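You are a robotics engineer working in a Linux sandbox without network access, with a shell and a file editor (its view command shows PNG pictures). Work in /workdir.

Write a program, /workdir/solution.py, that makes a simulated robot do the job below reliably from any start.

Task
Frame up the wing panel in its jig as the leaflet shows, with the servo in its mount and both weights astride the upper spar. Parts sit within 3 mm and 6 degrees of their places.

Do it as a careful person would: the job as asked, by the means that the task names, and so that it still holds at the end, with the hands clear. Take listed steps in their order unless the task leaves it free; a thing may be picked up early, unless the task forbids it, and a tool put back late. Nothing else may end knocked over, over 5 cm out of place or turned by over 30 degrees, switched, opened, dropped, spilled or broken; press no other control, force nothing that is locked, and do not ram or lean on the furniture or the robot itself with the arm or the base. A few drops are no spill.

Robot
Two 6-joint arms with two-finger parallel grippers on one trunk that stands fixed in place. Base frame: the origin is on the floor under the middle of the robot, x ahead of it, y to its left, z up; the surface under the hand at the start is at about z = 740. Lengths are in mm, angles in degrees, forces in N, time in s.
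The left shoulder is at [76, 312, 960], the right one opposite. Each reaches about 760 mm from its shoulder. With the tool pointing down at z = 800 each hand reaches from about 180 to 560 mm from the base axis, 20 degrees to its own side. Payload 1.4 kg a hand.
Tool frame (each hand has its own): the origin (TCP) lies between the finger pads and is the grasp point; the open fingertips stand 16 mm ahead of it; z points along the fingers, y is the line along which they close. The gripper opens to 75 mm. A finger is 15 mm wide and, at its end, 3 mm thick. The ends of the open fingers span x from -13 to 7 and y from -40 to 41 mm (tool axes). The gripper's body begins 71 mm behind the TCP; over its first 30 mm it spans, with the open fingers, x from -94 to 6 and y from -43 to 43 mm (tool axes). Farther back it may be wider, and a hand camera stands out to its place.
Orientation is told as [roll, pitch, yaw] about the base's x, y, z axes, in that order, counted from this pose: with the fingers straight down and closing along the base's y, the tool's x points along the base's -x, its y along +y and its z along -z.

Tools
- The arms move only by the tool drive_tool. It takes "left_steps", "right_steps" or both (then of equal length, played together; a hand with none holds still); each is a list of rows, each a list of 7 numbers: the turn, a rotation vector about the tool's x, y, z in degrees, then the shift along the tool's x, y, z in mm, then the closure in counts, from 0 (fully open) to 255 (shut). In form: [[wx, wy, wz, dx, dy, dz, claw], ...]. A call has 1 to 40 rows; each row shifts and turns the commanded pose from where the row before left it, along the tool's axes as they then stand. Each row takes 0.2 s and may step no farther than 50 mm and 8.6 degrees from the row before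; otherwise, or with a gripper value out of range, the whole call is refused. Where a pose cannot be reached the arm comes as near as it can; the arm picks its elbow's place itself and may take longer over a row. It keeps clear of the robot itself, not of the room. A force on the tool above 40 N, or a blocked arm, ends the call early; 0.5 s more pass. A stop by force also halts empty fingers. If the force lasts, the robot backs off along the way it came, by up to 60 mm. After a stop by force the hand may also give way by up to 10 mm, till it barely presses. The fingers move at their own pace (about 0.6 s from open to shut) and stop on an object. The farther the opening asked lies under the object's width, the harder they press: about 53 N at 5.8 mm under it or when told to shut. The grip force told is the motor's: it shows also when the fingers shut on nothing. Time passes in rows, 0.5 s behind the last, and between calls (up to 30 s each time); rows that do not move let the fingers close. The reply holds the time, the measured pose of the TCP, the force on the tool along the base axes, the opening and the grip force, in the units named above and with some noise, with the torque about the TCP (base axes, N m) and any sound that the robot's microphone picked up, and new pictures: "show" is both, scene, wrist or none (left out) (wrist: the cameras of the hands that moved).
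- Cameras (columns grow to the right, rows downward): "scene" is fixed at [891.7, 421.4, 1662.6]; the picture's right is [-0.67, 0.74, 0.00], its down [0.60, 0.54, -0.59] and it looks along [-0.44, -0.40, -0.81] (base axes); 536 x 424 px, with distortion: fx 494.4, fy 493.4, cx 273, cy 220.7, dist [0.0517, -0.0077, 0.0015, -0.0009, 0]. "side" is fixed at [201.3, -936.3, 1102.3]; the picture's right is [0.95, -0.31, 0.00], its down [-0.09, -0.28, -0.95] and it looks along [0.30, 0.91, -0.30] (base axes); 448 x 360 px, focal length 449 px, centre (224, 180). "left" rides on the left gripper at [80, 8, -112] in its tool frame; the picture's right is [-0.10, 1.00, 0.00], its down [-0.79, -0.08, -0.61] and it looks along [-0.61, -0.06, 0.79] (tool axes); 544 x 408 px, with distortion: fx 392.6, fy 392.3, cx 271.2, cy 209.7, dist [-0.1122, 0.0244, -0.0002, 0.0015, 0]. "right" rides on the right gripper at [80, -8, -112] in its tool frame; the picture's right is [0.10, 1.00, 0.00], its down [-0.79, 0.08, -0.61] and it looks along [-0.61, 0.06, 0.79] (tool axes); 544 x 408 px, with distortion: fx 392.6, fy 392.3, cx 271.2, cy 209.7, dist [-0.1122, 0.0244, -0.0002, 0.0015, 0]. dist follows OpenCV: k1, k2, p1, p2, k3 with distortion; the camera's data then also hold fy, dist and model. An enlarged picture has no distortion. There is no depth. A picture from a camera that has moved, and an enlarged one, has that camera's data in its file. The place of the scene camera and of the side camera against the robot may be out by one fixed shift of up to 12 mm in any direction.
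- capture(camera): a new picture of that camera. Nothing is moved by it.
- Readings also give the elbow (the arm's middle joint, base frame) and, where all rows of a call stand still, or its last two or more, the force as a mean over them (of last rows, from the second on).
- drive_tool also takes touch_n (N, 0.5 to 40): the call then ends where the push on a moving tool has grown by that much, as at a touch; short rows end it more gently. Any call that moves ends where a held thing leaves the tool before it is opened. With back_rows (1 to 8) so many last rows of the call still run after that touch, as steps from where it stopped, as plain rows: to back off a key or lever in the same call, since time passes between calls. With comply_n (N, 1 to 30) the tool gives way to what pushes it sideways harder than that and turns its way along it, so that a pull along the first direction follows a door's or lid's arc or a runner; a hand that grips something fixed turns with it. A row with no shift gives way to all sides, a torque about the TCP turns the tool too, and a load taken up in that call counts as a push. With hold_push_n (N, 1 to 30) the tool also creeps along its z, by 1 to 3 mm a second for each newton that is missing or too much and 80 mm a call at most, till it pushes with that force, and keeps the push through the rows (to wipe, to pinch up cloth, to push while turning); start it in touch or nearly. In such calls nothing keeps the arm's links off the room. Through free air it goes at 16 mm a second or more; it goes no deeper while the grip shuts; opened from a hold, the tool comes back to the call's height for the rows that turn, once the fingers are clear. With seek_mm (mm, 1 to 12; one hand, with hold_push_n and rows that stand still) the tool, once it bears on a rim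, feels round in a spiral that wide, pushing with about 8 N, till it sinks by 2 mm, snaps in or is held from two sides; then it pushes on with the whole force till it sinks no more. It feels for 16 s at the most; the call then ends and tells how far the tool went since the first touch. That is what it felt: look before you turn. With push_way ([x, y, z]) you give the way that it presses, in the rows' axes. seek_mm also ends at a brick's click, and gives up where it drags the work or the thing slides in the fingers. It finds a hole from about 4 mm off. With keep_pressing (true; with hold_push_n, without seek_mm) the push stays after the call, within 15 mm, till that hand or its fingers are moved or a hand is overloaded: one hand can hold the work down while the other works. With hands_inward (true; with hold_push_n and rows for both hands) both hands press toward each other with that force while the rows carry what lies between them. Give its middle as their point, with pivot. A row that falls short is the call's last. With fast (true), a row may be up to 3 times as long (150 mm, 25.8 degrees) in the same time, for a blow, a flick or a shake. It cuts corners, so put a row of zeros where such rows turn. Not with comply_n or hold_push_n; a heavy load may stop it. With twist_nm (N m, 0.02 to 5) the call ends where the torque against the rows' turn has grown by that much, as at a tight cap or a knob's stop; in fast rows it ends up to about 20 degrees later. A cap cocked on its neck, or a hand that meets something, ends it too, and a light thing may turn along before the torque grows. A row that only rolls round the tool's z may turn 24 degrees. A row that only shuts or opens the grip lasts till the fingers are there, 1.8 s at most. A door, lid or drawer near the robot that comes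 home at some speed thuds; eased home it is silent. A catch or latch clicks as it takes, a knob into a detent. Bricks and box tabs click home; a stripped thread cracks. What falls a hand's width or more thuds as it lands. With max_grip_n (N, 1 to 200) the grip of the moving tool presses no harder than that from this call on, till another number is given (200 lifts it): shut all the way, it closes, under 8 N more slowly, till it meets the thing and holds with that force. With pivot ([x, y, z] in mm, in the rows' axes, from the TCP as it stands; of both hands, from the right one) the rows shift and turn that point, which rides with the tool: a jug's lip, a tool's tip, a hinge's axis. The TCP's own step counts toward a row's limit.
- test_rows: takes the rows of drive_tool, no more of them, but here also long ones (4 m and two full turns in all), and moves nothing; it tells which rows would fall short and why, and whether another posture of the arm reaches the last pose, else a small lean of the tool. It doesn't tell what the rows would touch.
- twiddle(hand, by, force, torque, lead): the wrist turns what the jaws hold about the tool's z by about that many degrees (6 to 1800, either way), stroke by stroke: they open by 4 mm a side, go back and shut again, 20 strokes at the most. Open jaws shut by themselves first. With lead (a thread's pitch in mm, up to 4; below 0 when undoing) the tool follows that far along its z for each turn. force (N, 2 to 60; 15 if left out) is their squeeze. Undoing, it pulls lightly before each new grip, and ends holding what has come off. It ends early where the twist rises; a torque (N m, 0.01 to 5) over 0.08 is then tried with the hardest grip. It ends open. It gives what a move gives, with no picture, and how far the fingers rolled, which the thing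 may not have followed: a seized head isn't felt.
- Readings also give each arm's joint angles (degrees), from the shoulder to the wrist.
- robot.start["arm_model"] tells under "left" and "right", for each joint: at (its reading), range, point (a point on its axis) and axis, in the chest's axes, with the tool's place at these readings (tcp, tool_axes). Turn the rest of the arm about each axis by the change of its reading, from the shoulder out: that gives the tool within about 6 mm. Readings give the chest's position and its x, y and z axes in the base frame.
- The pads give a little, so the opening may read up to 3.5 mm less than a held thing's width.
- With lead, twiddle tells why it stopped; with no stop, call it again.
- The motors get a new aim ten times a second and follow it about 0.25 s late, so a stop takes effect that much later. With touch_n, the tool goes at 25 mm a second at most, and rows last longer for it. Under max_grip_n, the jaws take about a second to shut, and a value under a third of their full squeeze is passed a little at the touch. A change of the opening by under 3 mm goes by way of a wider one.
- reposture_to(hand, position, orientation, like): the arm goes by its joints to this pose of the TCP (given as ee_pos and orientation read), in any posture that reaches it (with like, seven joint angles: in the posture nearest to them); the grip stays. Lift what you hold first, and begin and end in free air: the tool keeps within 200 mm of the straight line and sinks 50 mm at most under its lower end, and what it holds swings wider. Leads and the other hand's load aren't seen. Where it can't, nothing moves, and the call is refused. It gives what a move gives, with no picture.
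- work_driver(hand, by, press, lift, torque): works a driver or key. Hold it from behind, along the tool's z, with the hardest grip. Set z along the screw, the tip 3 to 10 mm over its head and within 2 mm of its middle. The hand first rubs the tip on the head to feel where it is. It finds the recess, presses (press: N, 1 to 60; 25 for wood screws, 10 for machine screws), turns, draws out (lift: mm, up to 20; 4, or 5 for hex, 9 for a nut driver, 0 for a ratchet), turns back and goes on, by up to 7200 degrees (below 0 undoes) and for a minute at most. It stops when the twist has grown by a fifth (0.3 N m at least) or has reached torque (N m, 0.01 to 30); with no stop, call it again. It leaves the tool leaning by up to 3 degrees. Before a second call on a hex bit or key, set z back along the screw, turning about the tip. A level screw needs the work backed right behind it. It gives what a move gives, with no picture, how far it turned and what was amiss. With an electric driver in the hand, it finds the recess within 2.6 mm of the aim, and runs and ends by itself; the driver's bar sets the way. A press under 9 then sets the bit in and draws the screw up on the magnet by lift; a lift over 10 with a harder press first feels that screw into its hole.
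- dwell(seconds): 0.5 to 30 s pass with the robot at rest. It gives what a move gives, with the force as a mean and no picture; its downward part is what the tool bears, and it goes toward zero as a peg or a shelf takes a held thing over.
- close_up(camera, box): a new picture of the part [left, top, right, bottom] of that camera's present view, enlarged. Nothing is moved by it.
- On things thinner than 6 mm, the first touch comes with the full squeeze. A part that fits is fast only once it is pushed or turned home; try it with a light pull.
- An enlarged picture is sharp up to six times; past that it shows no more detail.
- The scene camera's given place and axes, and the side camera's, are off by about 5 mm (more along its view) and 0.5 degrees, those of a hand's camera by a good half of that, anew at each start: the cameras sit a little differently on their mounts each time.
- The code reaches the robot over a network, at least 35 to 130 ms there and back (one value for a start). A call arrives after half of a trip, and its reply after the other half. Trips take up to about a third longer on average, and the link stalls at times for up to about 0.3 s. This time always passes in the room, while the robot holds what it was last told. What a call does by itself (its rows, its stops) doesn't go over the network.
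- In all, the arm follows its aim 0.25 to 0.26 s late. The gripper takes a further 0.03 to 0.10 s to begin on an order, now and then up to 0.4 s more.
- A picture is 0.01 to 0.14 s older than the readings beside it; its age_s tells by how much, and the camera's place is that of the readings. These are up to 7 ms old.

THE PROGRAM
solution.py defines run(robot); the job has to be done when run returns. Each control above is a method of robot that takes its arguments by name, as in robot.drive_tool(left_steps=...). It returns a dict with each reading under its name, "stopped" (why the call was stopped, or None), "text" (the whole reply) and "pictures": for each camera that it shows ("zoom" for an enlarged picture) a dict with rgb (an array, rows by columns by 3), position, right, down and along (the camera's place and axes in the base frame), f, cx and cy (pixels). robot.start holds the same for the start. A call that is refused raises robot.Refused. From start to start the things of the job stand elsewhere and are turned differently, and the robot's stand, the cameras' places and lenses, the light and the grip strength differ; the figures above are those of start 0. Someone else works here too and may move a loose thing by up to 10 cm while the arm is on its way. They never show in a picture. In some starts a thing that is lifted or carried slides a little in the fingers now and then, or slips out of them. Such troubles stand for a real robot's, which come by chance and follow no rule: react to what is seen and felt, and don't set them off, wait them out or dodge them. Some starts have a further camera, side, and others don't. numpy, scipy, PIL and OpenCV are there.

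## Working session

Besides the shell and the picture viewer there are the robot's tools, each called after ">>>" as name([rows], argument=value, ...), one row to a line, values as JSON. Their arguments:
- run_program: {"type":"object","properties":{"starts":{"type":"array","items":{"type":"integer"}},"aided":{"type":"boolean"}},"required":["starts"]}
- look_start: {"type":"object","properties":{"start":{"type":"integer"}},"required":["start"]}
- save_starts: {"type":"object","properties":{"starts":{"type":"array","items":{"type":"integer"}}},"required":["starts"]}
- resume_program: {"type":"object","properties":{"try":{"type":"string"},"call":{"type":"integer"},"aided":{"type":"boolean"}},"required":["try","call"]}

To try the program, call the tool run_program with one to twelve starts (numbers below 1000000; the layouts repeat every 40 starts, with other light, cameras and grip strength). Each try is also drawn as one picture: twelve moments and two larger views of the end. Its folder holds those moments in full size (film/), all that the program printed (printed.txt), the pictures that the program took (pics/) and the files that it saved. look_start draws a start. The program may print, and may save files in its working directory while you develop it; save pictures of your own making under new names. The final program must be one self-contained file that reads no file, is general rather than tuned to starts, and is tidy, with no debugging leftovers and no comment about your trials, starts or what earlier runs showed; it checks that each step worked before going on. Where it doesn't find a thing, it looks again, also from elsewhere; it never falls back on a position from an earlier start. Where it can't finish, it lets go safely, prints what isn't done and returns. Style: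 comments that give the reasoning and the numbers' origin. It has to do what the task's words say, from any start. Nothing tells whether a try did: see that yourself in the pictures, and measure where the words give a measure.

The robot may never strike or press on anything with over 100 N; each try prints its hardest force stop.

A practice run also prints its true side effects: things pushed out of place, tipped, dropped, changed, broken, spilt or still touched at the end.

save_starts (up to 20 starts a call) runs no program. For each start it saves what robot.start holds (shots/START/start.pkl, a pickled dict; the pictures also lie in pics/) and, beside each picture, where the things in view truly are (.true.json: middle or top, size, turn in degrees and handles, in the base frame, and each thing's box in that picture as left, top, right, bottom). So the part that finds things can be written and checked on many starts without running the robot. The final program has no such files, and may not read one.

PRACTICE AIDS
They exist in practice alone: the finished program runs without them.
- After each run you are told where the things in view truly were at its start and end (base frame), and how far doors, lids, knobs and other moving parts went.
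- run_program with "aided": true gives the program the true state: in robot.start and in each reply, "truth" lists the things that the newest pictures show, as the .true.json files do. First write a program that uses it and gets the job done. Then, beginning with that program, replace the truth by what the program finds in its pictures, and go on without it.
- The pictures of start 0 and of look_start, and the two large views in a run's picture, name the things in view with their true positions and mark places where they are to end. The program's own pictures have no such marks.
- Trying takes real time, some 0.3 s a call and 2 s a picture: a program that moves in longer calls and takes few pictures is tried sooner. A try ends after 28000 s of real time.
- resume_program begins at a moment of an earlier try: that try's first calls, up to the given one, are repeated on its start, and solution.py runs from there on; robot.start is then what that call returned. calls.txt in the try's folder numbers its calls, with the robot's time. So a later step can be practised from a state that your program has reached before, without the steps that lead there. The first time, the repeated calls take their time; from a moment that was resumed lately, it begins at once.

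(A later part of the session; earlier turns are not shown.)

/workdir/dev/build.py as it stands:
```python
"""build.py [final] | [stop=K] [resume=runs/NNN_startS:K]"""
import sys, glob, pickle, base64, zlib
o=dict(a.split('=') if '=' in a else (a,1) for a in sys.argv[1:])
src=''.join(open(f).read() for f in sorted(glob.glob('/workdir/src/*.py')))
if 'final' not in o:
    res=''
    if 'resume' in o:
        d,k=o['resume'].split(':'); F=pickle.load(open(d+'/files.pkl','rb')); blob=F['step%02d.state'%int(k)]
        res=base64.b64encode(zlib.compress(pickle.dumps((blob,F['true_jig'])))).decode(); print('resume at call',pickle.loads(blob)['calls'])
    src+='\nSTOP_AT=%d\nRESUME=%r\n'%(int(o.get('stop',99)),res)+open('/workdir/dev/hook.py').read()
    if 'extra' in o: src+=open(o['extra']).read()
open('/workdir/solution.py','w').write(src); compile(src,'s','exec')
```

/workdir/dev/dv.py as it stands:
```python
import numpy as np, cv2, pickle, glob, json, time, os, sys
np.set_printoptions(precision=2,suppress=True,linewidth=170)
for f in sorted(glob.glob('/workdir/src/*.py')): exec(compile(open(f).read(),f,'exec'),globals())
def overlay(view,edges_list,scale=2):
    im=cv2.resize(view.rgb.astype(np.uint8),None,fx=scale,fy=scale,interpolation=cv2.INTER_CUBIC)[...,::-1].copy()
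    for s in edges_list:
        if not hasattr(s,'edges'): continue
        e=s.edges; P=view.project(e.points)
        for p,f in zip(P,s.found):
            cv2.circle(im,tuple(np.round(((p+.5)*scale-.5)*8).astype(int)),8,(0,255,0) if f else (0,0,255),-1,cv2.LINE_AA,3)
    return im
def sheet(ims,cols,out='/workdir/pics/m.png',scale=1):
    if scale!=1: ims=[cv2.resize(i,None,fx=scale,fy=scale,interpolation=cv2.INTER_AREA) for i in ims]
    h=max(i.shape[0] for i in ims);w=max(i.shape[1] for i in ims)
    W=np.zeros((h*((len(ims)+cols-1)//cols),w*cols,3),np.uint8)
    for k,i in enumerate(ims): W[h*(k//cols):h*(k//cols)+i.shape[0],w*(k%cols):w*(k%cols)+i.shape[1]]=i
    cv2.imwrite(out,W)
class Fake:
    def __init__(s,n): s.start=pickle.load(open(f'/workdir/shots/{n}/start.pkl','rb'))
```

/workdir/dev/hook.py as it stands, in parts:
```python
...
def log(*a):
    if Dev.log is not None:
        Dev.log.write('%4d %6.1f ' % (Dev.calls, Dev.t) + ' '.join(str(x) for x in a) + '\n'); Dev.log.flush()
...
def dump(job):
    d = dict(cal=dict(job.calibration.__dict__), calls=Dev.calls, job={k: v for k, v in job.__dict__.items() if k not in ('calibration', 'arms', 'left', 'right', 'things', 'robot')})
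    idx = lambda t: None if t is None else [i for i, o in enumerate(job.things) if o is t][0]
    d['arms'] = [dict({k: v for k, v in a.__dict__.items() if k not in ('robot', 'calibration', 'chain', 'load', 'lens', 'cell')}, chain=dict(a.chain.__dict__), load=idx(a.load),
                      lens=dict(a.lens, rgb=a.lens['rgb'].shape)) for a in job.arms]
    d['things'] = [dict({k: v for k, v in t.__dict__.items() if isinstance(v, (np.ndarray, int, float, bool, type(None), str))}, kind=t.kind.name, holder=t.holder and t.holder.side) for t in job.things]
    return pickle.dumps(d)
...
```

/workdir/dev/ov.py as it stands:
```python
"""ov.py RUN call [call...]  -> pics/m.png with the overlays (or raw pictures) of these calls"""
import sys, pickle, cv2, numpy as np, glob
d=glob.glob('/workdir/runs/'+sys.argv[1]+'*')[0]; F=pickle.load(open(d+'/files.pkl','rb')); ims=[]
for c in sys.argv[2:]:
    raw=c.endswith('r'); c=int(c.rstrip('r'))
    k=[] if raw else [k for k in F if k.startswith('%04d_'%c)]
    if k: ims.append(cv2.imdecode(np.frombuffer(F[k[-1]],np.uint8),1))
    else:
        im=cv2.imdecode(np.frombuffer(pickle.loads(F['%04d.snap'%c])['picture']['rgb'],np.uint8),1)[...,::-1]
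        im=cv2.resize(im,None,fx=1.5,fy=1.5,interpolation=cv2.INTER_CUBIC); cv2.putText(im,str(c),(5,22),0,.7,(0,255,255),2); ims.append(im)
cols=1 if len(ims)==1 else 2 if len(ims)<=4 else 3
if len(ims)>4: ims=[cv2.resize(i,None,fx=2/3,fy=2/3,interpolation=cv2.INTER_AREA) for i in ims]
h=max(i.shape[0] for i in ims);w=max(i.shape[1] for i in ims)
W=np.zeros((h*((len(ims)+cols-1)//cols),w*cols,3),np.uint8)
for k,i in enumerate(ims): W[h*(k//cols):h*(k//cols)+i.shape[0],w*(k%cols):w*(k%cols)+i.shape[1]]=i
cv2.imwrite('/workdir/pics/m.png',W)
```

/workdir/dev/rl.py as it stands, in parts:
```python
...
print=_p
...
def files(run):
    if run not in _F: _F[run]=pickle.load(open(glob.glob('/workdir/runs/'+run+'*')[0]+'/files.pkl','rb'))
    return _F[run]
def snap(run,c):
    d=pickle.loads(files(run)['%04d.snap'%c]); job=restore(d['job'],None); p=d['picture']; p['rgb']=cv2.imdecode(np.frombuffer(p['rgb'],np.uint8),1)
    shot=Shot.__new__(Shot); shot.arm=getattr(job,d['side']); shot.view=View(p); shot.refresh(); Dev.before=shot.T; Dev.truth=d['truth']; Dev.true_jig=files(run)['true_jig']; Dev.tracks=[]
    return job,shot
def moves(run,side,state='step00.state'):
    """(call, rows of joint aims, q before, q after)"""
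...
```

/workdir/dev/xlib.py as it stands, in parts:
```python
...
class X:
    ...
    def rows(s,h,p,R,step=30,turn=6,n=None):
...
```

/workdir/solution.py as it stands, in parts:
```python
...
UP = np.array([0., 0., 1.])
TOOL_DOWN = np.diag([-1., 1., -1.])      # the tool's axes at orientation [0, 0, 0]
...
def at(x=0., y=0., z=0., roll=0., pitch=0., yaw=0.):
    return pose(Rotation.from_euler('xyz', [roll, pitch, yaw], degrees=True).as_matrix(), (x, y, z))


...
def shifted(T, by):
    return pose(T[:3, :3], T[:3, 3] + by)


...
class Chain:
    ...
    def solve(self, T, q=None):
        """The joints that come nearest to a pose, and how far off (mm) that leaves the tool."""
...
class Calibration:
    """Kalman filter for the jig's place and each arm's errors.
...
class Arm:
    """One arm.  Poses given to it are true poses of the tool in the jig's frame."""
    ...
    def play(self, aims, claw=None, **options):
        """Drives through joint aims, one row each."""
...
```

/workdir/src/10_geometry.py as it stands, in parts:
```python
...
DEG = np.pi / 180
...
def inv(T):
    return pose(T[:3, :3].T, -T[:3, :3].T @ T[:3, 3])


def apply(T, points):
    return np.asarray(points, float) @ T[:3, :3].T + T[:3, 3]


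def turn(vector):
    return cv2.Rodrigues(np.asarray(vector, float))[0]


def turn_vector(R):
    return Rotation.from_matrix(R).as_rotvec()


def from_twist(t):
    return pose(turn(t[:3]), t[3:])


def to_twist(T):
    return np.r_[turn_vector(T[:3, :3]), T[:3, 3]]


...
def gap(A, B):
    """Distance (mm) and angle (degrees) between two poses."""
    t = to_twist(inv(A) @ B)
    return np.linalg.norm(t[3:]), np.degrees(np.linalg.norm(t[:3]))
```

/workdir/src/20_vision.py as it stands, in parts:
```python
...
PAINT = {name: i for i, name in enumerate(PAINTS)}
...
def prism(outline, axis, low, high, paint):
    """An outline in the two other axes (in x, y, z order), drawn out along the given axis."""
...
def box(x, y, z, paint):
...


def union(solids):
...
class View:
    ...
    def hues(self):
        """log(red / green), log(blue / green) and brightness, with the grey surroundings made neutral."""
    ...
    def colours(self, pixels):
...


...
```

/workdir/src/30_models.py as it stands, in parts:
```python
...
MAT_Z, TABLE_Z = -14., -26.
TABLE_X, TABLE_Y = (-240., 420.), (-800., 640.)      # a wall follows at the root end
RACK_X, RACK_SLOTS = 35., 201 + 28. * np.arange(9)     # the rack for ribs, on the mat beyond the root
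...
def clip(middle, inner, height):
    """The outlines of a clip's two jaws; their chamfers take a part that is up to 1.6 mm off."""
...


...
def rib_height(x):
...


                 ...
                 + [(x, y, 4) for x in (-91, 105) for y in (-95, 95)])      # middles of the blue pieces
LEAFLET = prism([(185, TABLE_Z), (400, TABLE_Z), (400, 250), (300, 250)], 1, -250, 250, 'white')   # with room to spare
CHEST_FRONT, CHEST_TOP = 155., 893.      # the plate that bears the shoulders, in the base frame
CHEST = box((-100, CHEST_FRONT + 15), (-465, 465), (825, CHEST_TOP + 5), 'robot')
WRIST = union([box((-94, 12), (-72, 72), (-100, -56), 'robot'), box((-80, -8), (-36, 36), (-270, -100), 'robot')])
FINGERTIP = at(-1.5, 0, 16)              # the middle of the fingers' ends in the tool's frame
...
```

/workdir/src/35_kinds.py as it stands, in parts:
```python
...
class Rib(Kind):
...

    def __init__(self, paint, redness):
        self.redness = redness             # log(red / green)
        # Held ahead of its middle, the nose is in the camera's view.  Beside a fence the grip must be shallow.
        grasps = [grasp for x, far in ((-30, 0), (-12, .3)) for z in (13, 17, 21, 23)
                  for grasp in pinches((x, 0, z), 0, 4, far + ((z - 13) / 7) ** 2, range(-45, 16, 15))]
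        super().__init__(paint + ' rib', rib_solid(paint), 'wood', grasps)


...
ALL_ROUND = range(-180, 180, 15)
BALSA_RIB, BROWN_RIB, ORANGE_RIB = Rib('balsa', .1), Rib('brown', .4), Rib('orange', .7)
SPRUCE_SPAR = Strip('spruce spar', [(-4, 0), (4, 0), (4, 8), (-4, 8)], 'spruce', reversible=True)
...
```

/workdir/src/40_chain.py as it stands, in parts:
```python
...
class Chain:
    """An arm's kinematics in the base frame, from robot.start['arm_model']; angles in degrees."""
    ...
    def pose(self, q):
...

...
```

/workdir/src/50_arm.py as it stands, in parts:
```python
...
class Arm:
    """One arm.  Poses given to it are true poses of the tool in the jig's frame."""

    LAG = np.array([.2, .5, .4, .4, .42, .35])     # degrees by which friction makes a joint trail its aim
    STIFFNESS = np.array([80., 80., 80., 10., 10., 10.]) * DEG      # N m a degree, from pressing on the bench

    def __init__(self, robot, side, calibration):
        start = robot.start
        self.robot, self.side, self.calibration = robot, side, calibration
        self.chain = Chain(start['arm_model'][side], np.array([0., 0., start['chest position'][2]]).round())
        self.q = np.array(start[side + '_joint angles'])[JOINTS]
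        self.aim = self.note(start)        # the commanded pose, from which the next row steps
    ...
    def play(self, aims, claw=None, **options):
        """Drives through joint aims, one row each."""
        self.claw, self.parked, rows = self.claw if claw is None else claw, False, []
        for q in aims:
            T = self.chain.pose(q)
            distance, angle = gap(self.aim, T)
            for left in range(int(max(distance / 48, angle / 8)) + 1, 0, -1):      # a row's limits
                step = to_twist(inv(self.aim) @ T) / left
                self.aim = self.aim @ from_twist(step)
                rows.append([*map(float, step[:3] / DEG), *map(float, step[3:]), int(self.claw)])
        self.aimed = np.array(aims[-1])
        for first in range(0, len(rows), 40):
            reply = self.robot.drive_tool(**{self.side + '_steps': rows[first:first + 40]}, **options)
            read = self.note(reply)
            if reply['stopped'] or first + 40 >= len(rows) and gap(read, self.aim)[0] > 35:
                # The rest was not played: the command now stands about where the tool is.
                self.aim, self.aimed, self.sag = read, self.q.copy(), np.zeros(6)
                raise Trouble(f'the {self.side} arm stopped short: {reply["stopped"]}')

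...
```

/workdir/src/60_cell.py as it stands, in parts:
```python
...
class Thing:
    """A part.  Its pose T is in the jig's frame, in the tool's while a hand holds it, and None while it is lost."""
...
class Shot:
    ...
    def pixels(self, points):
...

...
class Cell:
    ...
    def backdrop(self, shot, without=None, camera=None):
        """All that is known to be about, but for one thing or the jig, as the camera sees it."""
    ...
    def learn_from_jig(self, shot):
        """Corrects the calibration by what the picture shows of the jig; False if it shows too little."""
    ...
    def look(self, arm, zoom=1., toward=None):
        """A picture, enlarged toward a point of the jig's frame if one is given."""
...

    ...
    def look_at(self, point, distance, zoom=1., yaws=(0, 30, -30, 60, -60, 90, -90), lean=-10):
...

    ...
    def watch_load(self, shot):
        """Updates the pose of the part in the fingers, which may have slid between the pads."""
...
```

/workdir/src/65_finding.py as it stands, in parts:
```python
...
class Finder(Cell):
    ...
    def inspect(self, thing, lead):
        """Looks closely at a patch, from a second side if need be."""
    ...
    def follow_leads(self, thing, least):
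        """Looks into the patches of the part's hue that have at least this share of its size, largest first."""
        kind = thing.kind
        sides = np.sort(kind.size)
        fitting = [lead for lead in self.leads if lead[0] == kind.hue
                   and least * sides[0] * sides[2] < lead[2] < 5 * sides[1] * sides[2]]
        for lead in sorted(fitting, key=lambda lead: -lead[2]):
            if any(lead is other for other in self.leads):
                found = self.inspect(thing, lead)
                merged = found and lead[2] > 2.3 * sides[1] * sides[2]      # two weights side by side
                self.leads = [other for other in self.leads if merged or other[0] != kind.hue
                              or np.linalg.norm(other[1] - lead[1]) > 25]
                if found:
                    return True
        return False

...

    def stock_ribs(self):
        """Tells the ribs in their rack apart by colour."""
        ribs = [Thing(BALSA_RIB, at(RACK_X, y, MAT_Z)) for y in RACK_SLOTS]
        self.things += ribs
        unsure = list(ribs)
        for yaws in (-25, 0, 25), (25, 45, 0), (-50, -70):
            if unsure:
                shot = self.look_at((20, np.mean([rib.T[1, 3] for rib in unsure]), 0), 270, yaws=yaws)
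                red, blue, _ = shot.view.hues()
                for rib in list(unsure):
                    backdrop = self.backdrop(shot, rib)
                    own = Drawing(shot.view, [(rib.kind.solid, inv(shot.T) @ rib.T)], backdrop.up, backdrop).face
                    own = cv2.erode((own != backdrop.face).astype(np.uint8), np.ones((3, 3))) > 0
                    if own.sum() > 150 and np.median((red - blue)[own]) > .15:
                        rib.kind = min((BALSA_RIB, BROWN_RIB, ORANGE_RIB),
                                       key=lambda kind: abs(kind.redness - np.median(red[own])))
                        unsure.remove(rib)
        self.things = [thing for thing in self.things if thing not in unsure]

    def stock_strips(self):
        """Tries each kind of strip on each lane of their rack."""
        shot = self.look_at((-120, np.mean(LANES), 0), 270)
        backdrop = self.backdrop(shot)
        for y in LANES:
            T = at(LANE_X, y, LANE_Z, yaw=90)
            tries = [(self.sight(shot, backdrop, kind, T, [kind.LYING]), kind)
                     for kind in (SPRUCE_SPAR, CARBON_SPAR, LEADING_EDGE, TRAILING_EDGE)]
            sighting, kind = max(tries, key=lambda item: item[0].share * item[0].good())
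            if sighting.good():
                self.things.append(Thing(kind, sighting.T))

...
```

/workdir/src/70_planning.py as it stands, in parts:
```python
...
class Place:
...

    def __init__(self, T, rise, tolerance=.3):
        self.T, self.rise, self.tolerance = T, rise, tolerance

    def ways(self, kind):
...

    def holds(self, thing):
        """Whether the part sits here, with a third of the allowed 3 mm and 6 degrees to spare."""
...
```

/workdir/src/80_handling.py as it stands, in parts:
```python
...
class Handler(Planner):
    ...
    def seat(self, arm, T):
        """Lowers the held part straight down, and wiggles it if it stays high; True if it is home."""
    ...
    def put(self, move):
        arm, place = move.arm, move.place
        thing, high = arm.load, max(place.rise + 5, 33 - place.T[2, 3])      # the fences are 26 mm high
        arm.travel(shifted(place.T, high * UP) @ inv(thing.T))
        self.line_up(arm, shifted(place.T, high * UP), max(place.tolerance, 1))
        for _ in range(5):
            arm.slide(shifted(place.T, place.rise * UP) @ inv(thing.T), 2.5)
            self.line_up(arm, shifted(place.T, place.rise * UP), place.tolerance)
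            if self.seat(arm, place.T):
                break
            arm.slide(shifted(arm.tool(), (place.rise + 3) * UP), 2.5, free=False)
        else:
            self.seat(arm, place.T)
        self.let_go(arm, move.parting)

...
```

```bash
cd /workdir; python3 - <<'EOF'
exec(open('/workdir/dev/rl.py').read())
for side in ('left','right'):
    M=moves('014',side); ch=Chain(Fake(0).start['arm_model'][side],np.array([0,0,960.]))
    for c,a,q0,q1 in M[::max(1,len(M)//28)]:
        A,T=ch.pose(a[-1]),ch.pose(q1); print(side[0],c,len(a)-1,a[-1]-q1,(A-T)[:3,3].round(1),T[:3,3].round())
r=files('014')['replies'][30][3]; print(r['text']); print(list(r))
EOF
```

```text
l 63 20 [ 0.14  0.26  0.55 -0.47  0.06 -0.03] [-2.3 -0.  -4.1] [468. 136. 804.]
l 66 12 [ 0.17 -0.35 -0.5   0.51 -0.36  0.01] [-1.3 -1.9  4.5] [418. 143. 979.]
l 70 11 [-0.46  0.3   0.12 -0.35 -0.03 -0.52] [ 2.1  3.3 -2.6] [473. 143. 952.]
l 74 15 [ 0.01 -0.49 -0.04  0.61 -0.32 -0.07] [-2.5  1.4  3.1] [236.  50. 992.]
l 78 13 [-0.75  0.01  0.13  0.24  0.05 -0.7 ] [-1.2  3.2 -0.3] [238. 276. 993.]
l 82 26 [-0.2   0.7  -1.    0.71 -0.2  -0.26] [ 0.2  1.3 -0.8] [475. 428. 977.]
l 86 7 [ 0.19 -0.16 -0.2   0.79  0.21 -0.07] [-2.3 -0.7  1.9] [285. 369. 967.]
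l 109 6 [ 0.07 -0.19 -0.27  0.61 -0.22 -0.15] [-2.  -0.2  2.5] [366. 143. 989.]
l 113 11 [-0.23  0.73 -0.87  0.54 -0.49 -0.35] [ 0.8  0.4 -1.6] [473. 145. 977.]
l 117 15 [-0.17  0.67 -0.65  0.27 -0.31 -0.56] [ 1.7  0.3 -0.9] [376. 257. 993.]
l 121 19 [ 0.22  0.1  -0.06 -0.23  0.17  0.08] [-0.4 -1.7 -0.2] [296. -61. 955.]
l 125 7 [ 0.11 -0.42  0.06  0.47  0.39 -0.24] [-2.4 -0.3  2.7] [383. 451. 989.]
l 148 14 [ 0.11  0.38 -0.31  0.07  0.19  0.18] [ 0.8 -0.7 -1.1] [418. 144. 975.]
l 152 11 [-0.42  0.73 -1.1   0.42 -0.14 -0.32] [ 3.5  1.9 -0. ] [472. 145. 952.]
l 156 15 [ 0.05 -0.24 -0.23  0.36 -0.12  0.17] [-1.  -0.   2.3] [235.  51. 992.]
l 160 13 [-0.75 -0.13 -0.15  0.47 -0.43 -0.79] [-1.2  1.8  1.3] [238. 273. 991.]
l 164 26 [-0.25  0.59 -0.87  0.59 -0.44 -0.38] [ 0.3  1.  -0.5] [474. 429. 978.]
l 168 14 [-0.3   0.33 -0.72  0.17 -0.22 -0.13] [2.3 1.3 1.5] [287. 365. 969.]
l 191 6 [-0.18 -0.59  0.06  0.55 -0.41 -0.08] [-2.6  1.1  3.6] [368. 142. 989.]
l 195 11 [-0.29  0.41 -0.6   0.45 -0.4  -0.27] [ 0.5  1.1 -0.4] [474. 145. 976.]
l 199 16 [-0.63  0.41 -0.46  0.26 -0.45 -0.65] [ 1.2  2.6 -0.3] [376. 256. 993.]
l 203 19 [ 0.17 -0.21  0.29 -0.25  0.27 -0.02] [-0.5 -0.2  0.2] [297. -62. 955.]
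l 207 7 [-0.44  0.41 -0.93  0.7   0.12 -0.59] [-0.7  3.5  1.6] [380. 447. 990.]
l 230 14 [-0.25 -0.09 -0.04  0.2   0.07 -0.11] [0.1 2.1 0.7] [421. 143. 973.]
l 234 11 [-0.53  0.25 -0.48  0.47 -0.05 -0.62] [1.4 4.2 0.3] [475. 145. 954.]
l 238 15 [-0.2  -0.35 -0.49  0.69 -0.09 -0.09] [-0.1  1.4  4. ] [234.  50. 991.]
l 242 13 [-0.8   0.07 -0.32  0.44 -0.44 -0.92] [-0.4  2.   1.3] [238. 275. 992.]
l 246 26 [-0.32  1.17 -1.97  1.05 -0.49 -0.28] [2.  1.9 0.1] [473. 428. 978.]
l 250 14 [-0.11 -0.12  0.14 -0.3  -0.27  0.14] [ 0.7 -0.2 -0.3] [289. 367. 973.]
l 273 6 [-0.18 -0.23 -0.76  0.95 -0.66 -0.18] [-1.5 -0.1  5. ] [367. 143. 987.]
l 277 11 [-0.61  0.45 -0.62  0.44 -0.62 -0.39] [ 1.2  3.  -0.6] [473. 144. 977.]
l 281 15 [-0.43  0.59 -0.94  0.68 -0.41 -0.61] [1.2 1.5 0.9] [376. 258. 991.]
l 285 19 [-0.19  0.38 -0.69  0.1   0.01 -0.27] [ 2.5 -1.   0.6] [295. -61. 954.]
l 289 7 [-0.3   0.48 -0.97  0.64  0.13 -0.3 ] [0.  2.7 1.2] [380. 450. 991.]
l 312 14 [-0.28  0.38 -0.4   0.04 -0.1  -0.15] [ 2.   1.  -0.7] [420. 145. 976.]
l 316 11 [-0.58 -0.    0.57 -0.5  -0.18 -0.58] [ 1.1  4.2 -2.6] [474. 143. 955.]
l 320 15 [-0.18 -0.55 -0.45  1.01 -0.33 -0.05] [-1.8  2.   5.1] [236.  51. 990.]
l 324 12 [-0.95  0.29 -0.84  0.98 -0.35 -1.12] [-0.3  2.9  3. ] [238. 273. 991.]
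l 328 26 [-0.49  0.7  -0.87  0.45 -0.5  -0.6 ] [ 0.4  2.9 -1.3] [475. 428. 980.]
l 332 15 [-0.25 -0.18 -0.27  0.09 -0.39 -0.47] [0.7 0.5 1.7] [289. 368. 970.]
r 21 14 [ 0.28  0.63  0.32 -0.69  0.13  0.28] [-1.2  1.4 -4.6] [ 408. -283.  797.]
r 26 2 [-0.19 -0.27 -0.24 -0.22 -0.18  0.05] [ 3.5 -0.4  2.5] [ 411. -280.  783.]
r 30 6 [-0.02 -0.38 -0.36  0.22  0.08 -0.13] [ 2.7 -0.3  3.5] [ 412. -285.  797.]
r 34 2 [ 0.52 -0.31  0.02 -0.4   0.39 -0.11] [0.6 3.7 2.4] [447. -77. 817.]
r 37 2 [ 0.08  0.   -0.88  0.73  0.15 -0.1 ] [1.8 1.2 3.6] [441. -80. 814.]
r 43 2 [ 0.02  0.33 -0.43  0.11 -0.08 -0.03] [ 0.9  1.  -0.6] [443. -75. 815.]
r 46 2 [ 0.29  0.36 -0.25 -0.24  0.32  0.15] [ 0.6  1.9 -1.5] [445. -79. 816.]
r 50 3 [ 0.23 -0.72  0.14 -0.13  0.19  0.34] [0.6 2.  4.8] [445. -76. 796.]
r 54 2 [ 0.09  0.16 -0.62  0.64  0.15  0.16] [0.3 0.6 1.3] [442. -76. 798.]
r 57 7 [ 0.12  1.37 -0.22 -0.03 -0.1   0.07] [-3.  -0.4 -9.2] [443. -75. 786.]
r 60 34 [ 0.13 -0.26  0.21 -0.37  0.2   0.29] [0.5 1.  0.9] [392. -58. 907.]
r 89 16 [ 0.01  0.3  -0.29  0.18  0.1  -0.19] [ 0.4 -0.3 -0.8] [ 476. -265.  976.]
r 95 18 [ 0.02  0.72 -0.7   0.2  -0.16 -0.03] [ 1.7 -0.5 -2.4] [ 436. -588.  952.]
r 101 27 [ 0.34  0.06 -1.02  0.67  0.18  0.43] [3.5 0.2 4.3] [ 375. -730.  845.]
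r 106 17 [ 0.23 -0.43  0.27  0.11  0.34  0.44] [-1.2  1.4  1.2] [ 282. -486.  971.]
r 132 9 [ 0.15 -0.44  0.43 -0.13 -0.09 -0.1 ] [-1.   1.3  0.6] [ 373. -379.  991.]
r 138 7 [-0.05 -0.19  0.02 -0.29  0.22  0.21] [ 0.  -1.3  1.3] [ 330. -597.  976.]
r 144 30 [ 0.06 -0.39  0.21 -0.34 -0.19 -0.1 ] [ 1.3 -0.5  2.5] [ 262. -756.  927.]
r 169 22 [ 0.31  0.33 -0.41  0.13  0.43  0.53] [1.  1.  0.3] [ 240. -173.  989.]
r 175 12 [ 0.29 -0.46  0.49 -0.07 -0.18  0.15] [-1.1  2.2 -0.5] [ 238. -401.  991.]
r 181 12 [-0.11  0.32  0.76 -0.88  0.02  0.35] [-1.  -0.  -6.2] [ 358. -750.  847.]
r 187 1 [-0.08 -0.56  0.8  -0.6  -0.16 -0.24] [-0.3 -0.2  1.2] [ 263. -757.  926.]
r 212 16 [ 0.18 -0.44  1.25 -0.72  0.22 -0.  ] [-1.6  0.5 -2.4] [ 477. -269.  976.]
r 218 18 [-0.13 -0.39  1.61 -0.98 -0.13 -0.08] [-1.8  0.5 -4.3] [ 439. -586.  955.]
r 224 17 [ 0.17 -0.6   0.69 -0.5   0.13  0.12] [1.2 0.6 2.3] [ 373. -731.  844.]
r 229 17 [ 0.06 -0.63  1.05 -0.52  0.45  0.12] [-2.6  0.6 -1.1] [ 282. -486.  971.]
r 255 9 [-0.12 -0.53  0.68 -0.35 -0.26 -0.3 ] [-1.4  0.1 -0. ] [ 372. -379.  988.]
r 261 7 [-0.16 -0.57  0.45  0.15  0.47 -0.46] [-3.5 -0.3  2. ] [ 333. -599.  974.]
r 267 30 [-0.27 -0.76  1.01 -0.52 -0.51 -0.34] [-1.1  0.4  2. ] [ 262. -758.  927.]
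r 292 22 [ 0.01 -0.58  0.79 -0.13  0.24  0.18] [-2.2 -1.9 -1.1] [ 243. -171.  989.]
r 298 12 [-0.54 -0.72  0.86  0.02  0.01 -0.94] [-4.6 -0.9 -0.9] [ 237. -400.  990.]
r 304 12 [-0.41  0.27  0.37 -0.38 -0.29 -0.04] [-2.9 -1.2 -4.1] [ 356. -750.  846.]
r 310 1 [-0.19 -0.68  1.11 -0.56 -0.2  -0.56] [-1.4  0.4  0.6] [ 262. -757.  927.]
r 335 16 [ 0.12 -0.1   1.   -0.66  0.3  -0.23] [-0.8 -0.3 -3.6] [ 475. -269.  977.]
r 341 18 [-0.17  0.03  0.82 -0.65 -0.18 -0.25] [-0.8 -0.7 -3.9] [ 438. -589.  953.]
r 347 17 [ 0.12 -0.33  0.74 -0.71  0.49  0.19] [ 0.1 -0.3 -0.1] [ 372. -729.  845.]
r 352 16 [ 0.07 -0.3   0.49  0.03  0.35  0.16] [-2.3  0.8 -0.3] [ 282. -488.  971.]
t: 62.8
left_ee_pos: [285.6, 367.4, 971.8]
left_orientation: [-0.2, -0.4, -0.3]
left_ft_force: [0.9, 0.1, 0.4]
left_torque: [0.04, 0.0, 0.02]
left_gripper_width: 0.0
left_grip_force: 40.9
left_joint angles: [-14.2, 0.9, 0.0, 105.4, 73.3, 89.7, -14.5]
left_elbow: [85.2, 306.1, 1224.4]
right_ee_pos: [445.9, -76.2, 815.8]
right_orientation: [-2.0, -14.2, 93.6]
right_ft_force: [-3.8, -1.7, 1.3]
right_torque: [-0.02, 0.03, -0.03]
right_gripper_width: 6.6
right_grip_force: 44.8
right_joint angles: [30.7, 42.2, 0.0, 83.6, 45.9, 78.3, -61.8]
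right_elbow: [229.0, -201.3, 1156.3]
right joints allow a turn about the tool's z of: [190.0, -50.0]
chest position: [-0.0, 0.0, 960.0]
chest axes: [[1.0, 0.0, 0.0], [0.0, 1.0, 0.0], [0.0, 0.0, 1.0]]
['stopped', 'text', 't', 'left_ee_pos', 'left_orientation', 'left_ft_force', 'left_torque', 'left_gripper_width', 'left_grip_force', 'left_joint angles', 'left_elbow', 'right_ee_pos', 'right_orientation', 'right_ft_force', 'right_torque', 'right_gripper_width', 'right_grip_force', 'right_joint angles', 'right_elbow', "right joints allow a turn about the tool's z of", 'chest position', 'chest axes', 'truth']
```

```bash
cd /workdir; cat > dev/exp_prof.py <<'EOF'

import pickle
def run(robot):
    np.set_printoptions(precision=2,suppress=True,linewidth=170)
    cal=Calibration(); arm=Arm(robot,'right',cal); ch=arm.chain; D={}
    drive=robot.drive_tool; last={}
    class P:
        def drive_tool(s,**k): last['r']=drive(**k); return last['r']
    arm.robot=P()
    for where in ((450,-60,815),(420,-200,815)):
        T=at(*where,0,-15,0)@pose(TOOL_DOWN); qt=ch.solve(T)[0]
        arm.play([arm.q+(qt-arm.q)*s for s in np.linspace(0,1,12)])
        Q=lambda h,s=0:ch.solve(shifted(T,UP*h),qt)[0]+s*h/18*np.array([.8,0,0,0,-2,1.5])
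        up=[3,6,9,12,15,18]; cos=lambda n:9+9*np.cos(np.pi*np.arange(1,n+1)/n); lin=lambda n:18-18*np.arange(1,n+1)/n
        V=dict(a=(up,lin(9),0),b=(up+[18]*3+list(lin(9)),None,0),c=(up+list(lin(9)),None,0),d=(up,cos(12),0),e=(up,lin(18),0),f=(up,lin(9),1),g=(up,cos(6),0),h=(up,cos(24),0),i=(up,cos(12),1))
        for name,(A,B,s) in V.items():
            for k in range(11):
                arm.play([Q(h,s) for h in A])
                if B is not None: arm.play([Q(h,s) for h in B])
                r=last['r']; r2=robot.dwell(seconds=.5)
                if k: D.setdefault((where,name),[]).append(np.r_[np.array(r['right_ee_pos'])-where,r['right_orientation'],np.array(r2['right_ee_pos'])-where,r['right_ft_force']])
        pickle.dump(D,open('log.pkl','wb'))
EOF
cat src/*.py dev/exp_prof.py > solution.py
```

```text
(no output)
```

>>> run_program(starts=[0], aided=true)

```text
start 0: the program ran to its end; ended at 1140 s after 552 calls; force stops 0; side effects: none; picture: runs/019_start0/film.png
truly, at the start (base frame, mm): brown root rib middle [502.0, 197.0, 766.0], turned -90.0 degrees; brown root rib middle [502.0, 337.0, 766.0], turned -90.0 degrees; balsa rib middle [502.0, 365.0, 766.0], turned -90.0 degrees; balsa rib middle [502.0, 141.0, 766.0], turned -90.0 degrees; orange servo rib middle [502.0, 281.0, 766.0], turned -90.0 degrees; orange servo rib middle [502.0, 169.0, 766.0], turned -90.0 degrees; balsa rib middle [502.0, 253.0, 766.0], turned -90.0 degrees; balsa rib middle [502.0, 309.0, 766.0], turned -90.0 degrees; balsa rib middle [502.0, 225.0, 766.0], turned -90.0 degrees; spruce spar middle [432.0, -282.0, 768.0], turned 0.0 degrees; spruce spar middle [432.0, -356.0, 768.0], turned 0.0 degrees; carbon spar middle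 [432.0, -319.0, 767.0], turned 0.0 degrees; carbon spar middle [432.0, -393.0, 767.0], turned 0.0 degrees; leading edge strip middle [432.0, -430.0, 770.0], turned 0.0 degrees; trailing edge strip middle [432.0, -474.0, 768.0], turned 0.0 degrees; servo mount middle [264.0, -239.0, 757.0], turned 40.0 degrees
truly, at the end (base frame, mm): brown root rib middle [502.0, 197.0, 766.0], turned -90.0 degrees; brown root rib middle [502.0, 337.0, 766.0], turned -90.0 degrees; balsa rib middle [502.0, 365.0, 766.0], turned -90.0 degrees; balsa rib middle [502.0, 141.0, 766.0], turned -90.0 degrees; orange servo rib middle [502.0, 281.0, 766.0], turned -90.0 degrees; orange servo rib middle [502.0, 169.0, 766.0], turned -90.0 degrees; balsa rib middle [502.0, 253.0, 766.0], turned -90.0 degrees; balsa rib middle [502.0, 309.0, 766.0], turned -90.0 degrees; balsa rib middle [502.0, 225.0, 766.0], turned -90.0 degrees; spruce spar middle [432.0, -282.0, 768.0], turned 0.0 degrees; spruce spar middle [432.0, -356.0, 768.0], turned 0.0 degrees; carbon spar middle [432.0, -319.0, 767.0], turned 0.0 degrees; carbon spar middle [432.0, -393.0, 767.0], turned 0.0 degrees; leading edge strip middle [432.0, -430.0, 770.0], turned 0.0 degrees; trailing edge strip middle [432.0, -474.0, 768.0], turned 0.0 degrees; servo mount middle [264.0, -239.0, 757.0], turned 40.0 degrees
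```

```bash
cd /workdir; python3 - <<'EOF'
import pickle,numpy as np
np.set_printoptions(precision=2,suppress=True,linewidth=170)
D=pickle.load(open('runs/019_start0/log.pkl','rb'))
for k,v in D.items():
    v=np.array(v); print(k[1],'sd',v[:,:6].std(0),'rest sd',v[:,6:9].std(0),'mean',v[:,6:9].mean(0),'relax',(v[:,6:9]-v[:,:3]).std(0),'F',v[:,9].std().round(1))
EOF
```

```text
a sd [0.86 0.44 1.41 0.05 0.06 0.03] rest sd [0.83 0.4  1.35] mean [2.01 0.52 6.54] relax [0.12 0.15 0.09] F 1.0
b sd [1.2  0.47 1.23 0.03 0.05 0.05] rest sd [1.23 0.4  1.34] mean [ 4.31  0.54 10.73] relax [0.18 0.26 0.16] F 1.9
c sd [1.   0.41 1.08 0.05 0.05 0.04] rest sd [0.89 0.43 1.07] mean [ 6.52  0.29 14.8 ] relax [0.15 0.14 0.12] F 1.2
d sd [0.62 0.61 0.77 0.05 0.08 0.04] rest sd [0.64 0.51 0.91] mean [ 7.64 -0.26 16.29] relax [0.13 0.35 0.28] F 1.3
e sd [1.32 0.36 1.92 0.05 0.08 0.05] rest sd [1.3  0.39 1.92] mean [ 5.29 -0.33 11.9 ] relax [0.05 0.07 0.09] F 1.1
f sd [0.78 0.76 1.12 0.1  0.13 0.2 ] rest sd [0.78 0.71 1.22] mean [0.46 3.16 8.57] relax [0.14 0.4  0.2 ] F 1.7
g sd [0.63 0.49 0.69 0.05 0.09 0.05] rest sd [0.65 0.28 0.8 ] mean [ 0.21  2.68 10.91] relax [0.15 0.32 0.26] F 1.6
h sd [0.37 0.43 0.72 0.06 0.07 0.04] rest sd [0.37 0.41 0.69] mean [-0.3   2.48 11.17] relax [0.05 0.04 0.05] F 0.5
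i sd [0.6  0.57 0.85 0.12 0.14 0.11] rest sd [0.7  0.54 0.73] mean [-2.31  5.06 11.29] relax [0.16 0.29 0.24] F 2.1
a sd [0.83 0.31 1.47 0.05 0.05 0.05] rest sd [0.81 0.25 1.47] mean [ 0.29  3.38 13.76] relax [0.09 0.28 0.17] F 1.6
b sd [0.68 0.34 1.04 0.03 0.06 0.05] rest sd [0.68 0.33 1.02] mean [ 2.66  3.41 17.63] relax [0.12 0.12 0.31] F 0.5
c sd [0.94 0.26 1.07 0.   0.05 0.05] rest sd [0.89 0.3  1.02] mean [ 5.06  3.4  21.7 ] relax [0.12 0.09 0.14] F 0.4
d sd [0.57 0.37 0.64 0.04 0.07 0.05] rest sd [0.5  0.4  0.63] mean [ 5.88  3.26 23.59] relax [0.14 0.19 0.08] F 0.7
e sd [1.4  0.45 2.33 0.05 0.06 0.03] rest sd [1.37 0.26 2.38] mean [ 3.03  3.58 18.38] relax [0.14 0.29 0.17] F 0.9
f sd [0.67 0.81 0.69 0.18 0.1  0.11] rest sd [0.68 0.68 0.69] mean [ 0.14  5.31 14.88] relax [0.06 0.4  0.14] F 1.5
g sd [0.7  0.41 0.7  0.   0.05 0.04] rest sd [0.69 0.4  0.67] mean [ 0.91  4.67 14.71] relax [0.05 0.07 0.06] F 0.6
h sd [0.49 0.33 0.78 0.04 0.08 0.  ] rest sd [0.51 0.29 0.8 ] mean [ 0.16  4.27 15.29] relax [0.05 0.07 0.07] F 0.7
i sd [0.77 0.32 0.36 0.12 0.15 0.12] rest sd [0.66 0.35 0.36] mean [ 0.31  4.79 15.97] relax [0.22 0.45 0.09] F 1.3
```

```bash
cd /workdir; python3 - <<'EOF'
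import pickle,numpy as np
np.set_printoptions(precision=2,suppress=True,linewidth=170)
D=pickle.load(open('runs/019_start0/log.pkl','rb'))
for k,v in D.items():
    v=np.array(v)[:,6:9]; t=np.arange(len(v)); c=np.polyfit(t,v,1); print(k[1],'slope',c[0],'sd',(v-np.outer(t,c[0])-c[1]).std(0)*1.12)
EOF
python3 - <<'EOF'
exec(open('/workdir/dev/rl.py').read())
F=files('014')
for nd in ((1,1),(2,1),(9,1),(9,9)):
  for side in ('left','right'):
    S=Fake(0).start; T=at(*S[side+'_ee_pos'],*S[side+'_orientation'])@pose(TOOL_DOWN); E=[]
    for c,name,k,r in F['replies']:
        if name=='drive_tool' and side+'_steps' in k:
            for row in k[side+'_steps']: T=T@from_twist(np.r_[np.round(row[:3],nd[0])*DEG,np.round(row[3:6],nd[1])])
            read=at(*r[side+'_ee_pos'],*r[side+'_orientation'])@pose(TOOL_DOWN)
            E.append(np.r_[turn_vector(T[:3,:3]@read[:3,:3].T)/DEG,(T-read)[:3,3]])
    E=np.array(E); print(nd,side,E.std(0),E[:len(E)//3].mean(0),E[-len(E)//3:].mean(0))
EOF
```

```text
a slope [ 0.18 -0.03  0.41] sd [0.71 0.44 0.75]
b slope [0.4  0.07 0.43] sd [0.47 0.39 0.58]
c slope [ 0.24 -0.07  0.33] sd [0.64 0.42 0.55]
d slope [ 0.04 -0.06 -0.1 ] sd [0.7  0.53 0.97]
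e slope [-0.43  0.01 -0.65] sd [0.48 0.43 0.52]
f slope [-0.21  0.14  0.21] sd [0.55 0.65 1.2 ]
g slope [ 0.11 -0.04  0.21] sd [0.64 0.28 0.6 ]
h slope [-0.07  0.03  0.15] sd [0.35 0.45 0.61]
i slope [-0.14  0.07 -0.01] sd [0.64 0.56 0.82]
a slope [0.19 0.04 0.46] sd [0.68 0.26 0.7 ]
b slope [0.17 0.01 0.31] sd [0.52 0.37 0.53]
c slope [0.26 0.05 0.3 ] sd [0.55 0.28 0.6 ]
d slope [ 0.01 -0.03  0.03] sd [0.56 0.44 0.7 ]
e slope [-0.46  0.01 -0.81] sd [0.44 0.29 0.62]
f slope [ 0.08  0.03 -0.02] sd [0.72 0.75 0.77]
g slope [0.06 0.03 0.04] sd [0.75 0.43 0.74]
h slope [-0.14 -0.05  0.14] sd [0.35 0.28 0.78]
i slope [ 0.14 -0.03  0.07] sd [0.58 0.38 0.33]
(1, 1) left [0.29 0.48 0.41 2.29 1.51 3.01] [-0.03  0.15 -0.53  0.47  0.36  1.3 ] [ 0.17  0.98 -0.08  3.34  1.8   4.9 ]
(1, 1) right [0.82 1.22 0.39 3.52 2.28 6.86] [-0.14 -0.24 -0.09  2.25  0.12  0.68] [-1.82  2.47 -0.76 -0.64 -2.61  9.28]
(2, 1) left [0.22 0.26 0.18 1.55 1.31 2.01] [-0.03  0.12 -0.05 -0.74  0.01 -0.04] [-0.04  0.07 -0.   -1.   -0.12  0.15]
(2, 1) right [0.33 0.31 0.22 1.53 1.07 2.62] [ 0.04 -0.1   0.09  0.39  0.51  0.01] [-0.11 -0.01  0.07  0.03 -0.3   0.36]
(9, 1) left [0.23 0.26 0.18 1.53 1.28 2.02] [-0.09  0.13 -0.12 -0.63  0.13  0.05] [-0.22  0.11 -0.06 -0.63  0.18  0.19]
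(9, 1) right [0.32 0.31 0.22 1.54 1.04 2.63] [-0.02 -0.07  0.08  0.43  0.43 -0.15] [-0.12 -0.01  0.06 -0.09 -0.06  0.55]
(9, 9) left [0.23 0.26 0.18 1.49 1.46 2.07] [-0.09  0.13 -0.12 -0.24  0.39  0.11] [-0.22  0.11 -0.06  0.16  1.89  1.05]
(9, 9) right [0.32 0.31 0.22 1.78 1.15 2.66] [-0.02 -0.07  0.08  0.36  0.86 -0.29] [-0.12 -0.01  0.06 -1.62 -0.19 -1.02]
```

```bash
cd /workdir
python3 - <<'EOF'
exec(open('/workdir/dev/rl.py').read())
for c in (17,64,13):
    job,shot=snap('014',c); job.things=[Thing(BALSA_RIB,at(RACK_X,y,MAT_Z)) for y in RACK_SLOTS]; job.learn_from_jig(shot)
    red,blue,light=shot.view.hues(); d=job.backdrop(shot)
    xs=np.array([-72,-69,-66,-63,-49,-46,-43,-40,-37,-34,-18,-15,24,40,45,50,55,60,65,70.])
    print(c,np.median(light[d.paint==PAINT['mat']]))
    for t in job.things:
        P=apply(t.T,np.c_[xs,0*xs,rib_height(xs)]); px=np.round(shot.pixels(P)).astype(int); ok=(px>2).all(1)&(px<(540,404)).all(1); px=px[ok]
        ok=d.paint[px[:,1],px[:,0]]==PAINT['balsa']; px=px[ok]
        if len(px): print(len(px),*[np.percentile(a[px[:,1],px[:,0]],[25,50,75]) for a in (red,blue,light)])
EOF
```

```text
17 149.97612
20 [0.06 0.06 0.07] [-0.05 -0.05 -0.04] [245.92 251.26 252.19]
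19 [0.26 0.28 0.33] [-0.44 -0.43 -0.38] [187.67 190.51 197.  ]
14 [0.27 0.3  0.33] [-0.26 -0.22 -0.2 ] [149.71 160.55 172.67]
19 [0.06 0.06 0.06] [-0.11 -0.05 -0.04] [246.76 251.26 253.31]
20 [0.06 0.06 0.07] [-0.15 -0.1  -0.07] [238.99 246.61 250.68]
20 [0.39 0.43 0.47] [-0.59 -0.53 -0.32] [154.43 166.42 172.84]
18 [0.06 0.07 0.08] [-0.17 -0.13 -0.08] [224.2  234.74 248.67]
16 [0.27 0.36 0.38] [-0.35 -0.3  -0.18] [126.27 137.23 140.21]
12 [0.07 0.07 0.08] [-0.17 -0.16 -0.15] [221.35 229.31 234.94]
64 113.5516
20 [0.07 0.08 0.12] [-0.27 -0.17 -0.14] [155.93 221.12 235.57]
12 [0.53 0.55 0.56] [-0.63 -0.58 -0.55] [118.64 124.46 128.95]
20 [0.33 0.34 0.36] [-0.31 -0.29 -0.26] [106.09 116.27 137.37]
20 [0.06 0.07 0.08] [-0.2  -0.15 -0.11] [221.17 229.6  245.15]
10 [0.06 0.06 0.07] [-0.14 -0.1  -0.08] [240.07 246.19 248.33]
7 [0.35 0.37 0.38] [-0.49 -0.46 -0.44] [172.98 177.42 179.41]
13 162.5376
20 [0.06 0.07 0.07] [-0.1  -0.08 -0.07] [245.34 248.31 250.14]
20 [0.28 0.3  0.36] [-0.48 -0.4  -0.35] [178.61 187.83 196.96]
20 [0.3  0.33 0.35] [-0.31 -0.28 -0.24] [144.37 152.58 161.92]
20 [0.06 0.07 0.07] [-0.12 -0.09 -0.07] [242.33 246.38 249.91]
8 [0.06 0.07 0.07] [-0.12 -0.1  -0.09] [242.48 245.03 246.51]
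```

```bash
cd /workdir; python3 - <<'EOF'
import re
def sub(f,a,b,n=1):
    s=open(f).read(); assert a in s,(f,a); open(f,'w').write(s.replace(a,b,n))
sub('src/50_arm.py',"""                step = to_twist(inv(self.aim) @ T) / left
                self.aim = self.aim @ from_twist(step)
                rows.append([*map(float, step[:3] / DEG), *map(float, step[3:]), int(self.claw)])
""","""                step = to_twist(inv(self.aim) @ T) / left
                turn_by, shift = (step[:3] / DEG).round(2), step[3:].round(1)      # the robot takes no finer steps
                self.aim = self.aim @ pose(turn(turn_by * DEG), shift)
                rows.append([*turn_by.tolist(), *shift.tolist(), int(self.claw)])
""")
sub('src/50_arm.py',"LAG = np.array([.2, .5, .4, .4, .42, .35])  ","LAG = np.array([.15, .5, .25, .25, .27, .22])")
s=open('src/65_finding.py').read()
a=s.index('    def stock_ribs');b=s.index('    def stock_strips')
s=s[:a]+'''    def stock_ribs(self):
        """Tells the ribs in their rack apart by their top edges; their sides reflect the neighbours' colours."""
        x = np.r_[-72:-62:3, -49:-33:3, 40:72:4]      # between the notches
        tops, found = np.c_[x, 0 * x, rib_height(x)], {}
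        ribs = self.things = [Thing(BALSA_RIB, at(RACK_X, y, MAT_Z)) for y in RACK_SLOTS]
        for yaws in (-25, 0, 25), (25, 45, 0), (-50, -70):
            unsure = [rib for rib in ribs if rib not in found]
            if unsure:
                shot = self.look_at((20, np.mean([rib.T[1, 3] for rib in unsure]), 0), 270, yaws=yaws)
                hues, paint = np.dstack(shot.view.hues()), self.backdrop(shot).paint
                for rib in unsure:
                    column, row = np.clip(shot.pixels(apply(rib.T, tops)).round(), 0, np.array(paint.shape[::-1]) - 1).astype(int).T
                    samples = hues[row, column][paint[row, column] == PAINT['balsa']]
                    if len(samples) >= 10:
                        red, blue, light = np.median(samples, 0)
                        if red - blue > .2 or light > 1.2 * np.median(hues[paint == PAINT['mat'], 2]):
                            found[rib] = red, -blue * light
        # Balsa has a redness of 0.07, the others 0.3 or more; orange is twice as yellow as brown.
        yellows = {rib: yellow for rib, (red, yellow) in found.items() if red > .17}
        for rib, yellow in yellows.items():
            rib.kind = ORANGE_RIB if 2 * yellow > min(yellows.values()) + max(yellows.values()) else BROWN_RIB
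        self.things = list(found)

'''+s[b:]
open('src/65_finding.py','w').write(s)
sub('src/35_kinds.py',"""    def __init__(self, paint, redness):
        self.redness = redness             # log(red / green)
""","""    def __init__(self, paint):
""")
sub('src/35_kinds.py',"Rib('balsa', .1), Rib('brown', .4), Rib('orange', .7)","Rib('balsa'), Rib('brown'), Rib('orange')")
sub('src/30_models.py',"TABLE_X, TABLE_Y = (-240., 420.), (-800., 640.)      # a wall follows at the root end","TABLE_X, TABLE_Y = (-240., 175.), (-800., 640.)      # up to the leaflet, and to the wall at the root end")
sub('src/30_models.py',"""LEAFLET = prism([(185, TABLE_Z), (400, TABLE_Z), (400, 250), (300, 250)], 1, -250, 250, 'white')   # with room to spare
""","")
sub('src/30_models.py',"""WRIST = union([box((-94, 12), (-72, 72), (-100, -56), 'robot'), box((-80, -8), (-36, 36), (-270, -100), 'robot')])""",
"""WRIST = union([box((-50, 12), (-72, 72), (-71, -56), 'robot'), box((-94, 12), (-72, 72), (-100, -71), 'robot'),
               box((-80, -8), (-36, 36), (-270, -100), 'robot')])""")
sub('src/65_finding.py',"""            if any(lead is other for other in self.leads):
                found = self.inspect(thing, lead)
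""","""            if any(lead is other for other in self.leads):
                try:
                    found = self.inspect(thing, lead)
                except Trouble:
                    found = False
""")
sub('src/80_handling.py',"""            if self.seat(arm, place.T):
                break
""","""            if self.seat(arm, place.T) and self.watch_load(self.look(arm)) and place.holds(thing):
                break
""")
sub('src/70_planning.py',"""        kind = thing.kind
        for way in self.ways(kind):
            misses = apply(thing.T, kind.corners) - apply(way.T, kind.corners)
            if np.linalg.norm(misses.mean(0)) < 2 and abs(misses[:, 2]).max() < 2.5 and gap(thing.T, way.T)[1] < 4:""",
"""        kind, T = thing.kind, thing.where()
        for way in self.ways(kind):
            misses = apply(T, kind.corners) - apply(way.T, kind.corners)
            if np.linalg.norm(misses.mean(0)) < 2 and abs(misses[:, 2]).max() < 2.5 and gap(T, way.T)[1] < 4:""")
sub('src/70_planning.py',"def __init__(self, T, rise, tolerance=.3):","def __init__(self, T, rise, tolerance=.45):")
EOF
python3 dev/build.py stop=4; cat > dev/lg.sh <<'EOF'
#!/bin/bash
# lg.sh RUN FROM TO [grep pattern]
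awk -v a=$2 -v b=$3 '$1>=a && $1<=b' /workdir/runs/$1*/log.txt | grep -E "${4:-.}" | sed -E 's/^ *([0-9]+) +[0-9.]+ +/\1 /; s/ lead .*//; s/-0\.0/0/g; s/ +/ /g; s/\[ /[/g; s/ yaw / y/; s/ tilt / t/' | cut -c1-190
EOF
chmod +x dev/lg.sh
```

```text
(no output)
```

>>> run_program(starts=[0], aided=true)

```text
start 0: the program ran to its end; ended at 636 s after 439 calls; force stops 0; side effects: none; picture: runs/020_start0/film.png
truly, at the start (base frame, mm): brown root rib middle [502.0, 197.0, 766.0], turned -90.0 degrees; brown root rib middle [502.0, 337.0, 766.0], turned -90.0 degrees; balsa rib middle [502.0, 365.0, 766.0], turned -90.0 degrees; balsa rib middle [502.0, 141.0, 766.0], turned -90.0 degrees; orange servo rib middle [502.0, 281.0, 766.0], turned -90.0 degrees; orange servo rib middle [502.0, 169.0, 766.0], turned -90.0 degrees; balsa rib middle [502.0, 253.0, 766.0], turned -90.0 degrees; balsa rib middle [502.0, 309.0, 766.0], turned -90.0 degrees; balsa rib middle [502.0, 225.0, 766.0], turned -90.0 degrees; spruce spar middle [432.0, -282.0, 768.0], turned 0.0 degrees; spruce spar middle [432.0, -356.0, 768.0], turned 0.0 degrees; carbon spar middle [432.0, -319.0, 767.0], turned 0.0 degrees; carbon spar middle [432.0, -393.0, 767.0], turned 0.0 degrees; leading edge strip middle [432.0, -430.0, 770.0], turned 0.0 degrees; trailing edge strip middle [432.0, -474.0, 768.0], turned 0.0 degrees; servo mount middle [264.0, -239.0, 757.0], turned 40.0 degrees
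truly, at the end (base frame, mm): brown root rib middle [467.0, 91.0, 780.0], turned -90.0 degrees; brown root rib middle [502.0, 337.0, 766.0], turned -90.0 degrees; balsa rib middle [502.0, 365.0, 766.0], turned -90.0 degrees; balsa rib middle [502.0, 141.0, 766.0], turned -90.0 degrees; orange servo rib middle [502.0, 281.0, 766.0], turned -90.0 degrees; orange servo rib middle [502.0, 169.0, 766.0], turned -90.0 degrees; balsa rib middle [502.0, 253.0, 766.0], turned -90.0 degrees; balsa rib middle [502.0, 309.0, 766.0], turned -90.0 degrees; balsa rib middle [502.0, 225.0, 766.0], turned -90.0 degrees; spruce spar middle [442.0, -59.0, 770.0], turned 90.0 degrees; spruce spar middle [432.0, -356.0, 768.0], turned 0.0 degrees; carbon spar middle [432.0, -319.0, 767.0], turned 0.0 degrees; carbon spar middle [432.0, -393.0, 767.0], turned 0.0 degrees; leading edge strip middle [432.0, -430.0, 770.0], turned 0.0 degrees; trailing edge strip middle [432.0, -474.0, 768.0], turned 0.0 degrees; servo mount middle [263.0, -239.0, 756.0], turned 38.0 degrees
[433] the brown rib is not where it was
[438] no hand can grip the brown rib where it lies
[439] Not done: brown rib in slot 1, brown rib in slot 2, orange rib in slot 6, orange rib in slot 5, balsa rib in slot 9, balsa rib in slot 8, balsa rib in slot 7, balsa rib in slot 4, balsa rib in slot 3, leading edge, trailing edge, front carbon spar, rear carbon spar, upper spar, servo mount, servo, weight by the root, weight by the tip
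calls 439 pics 82 t 636 real 1203
```

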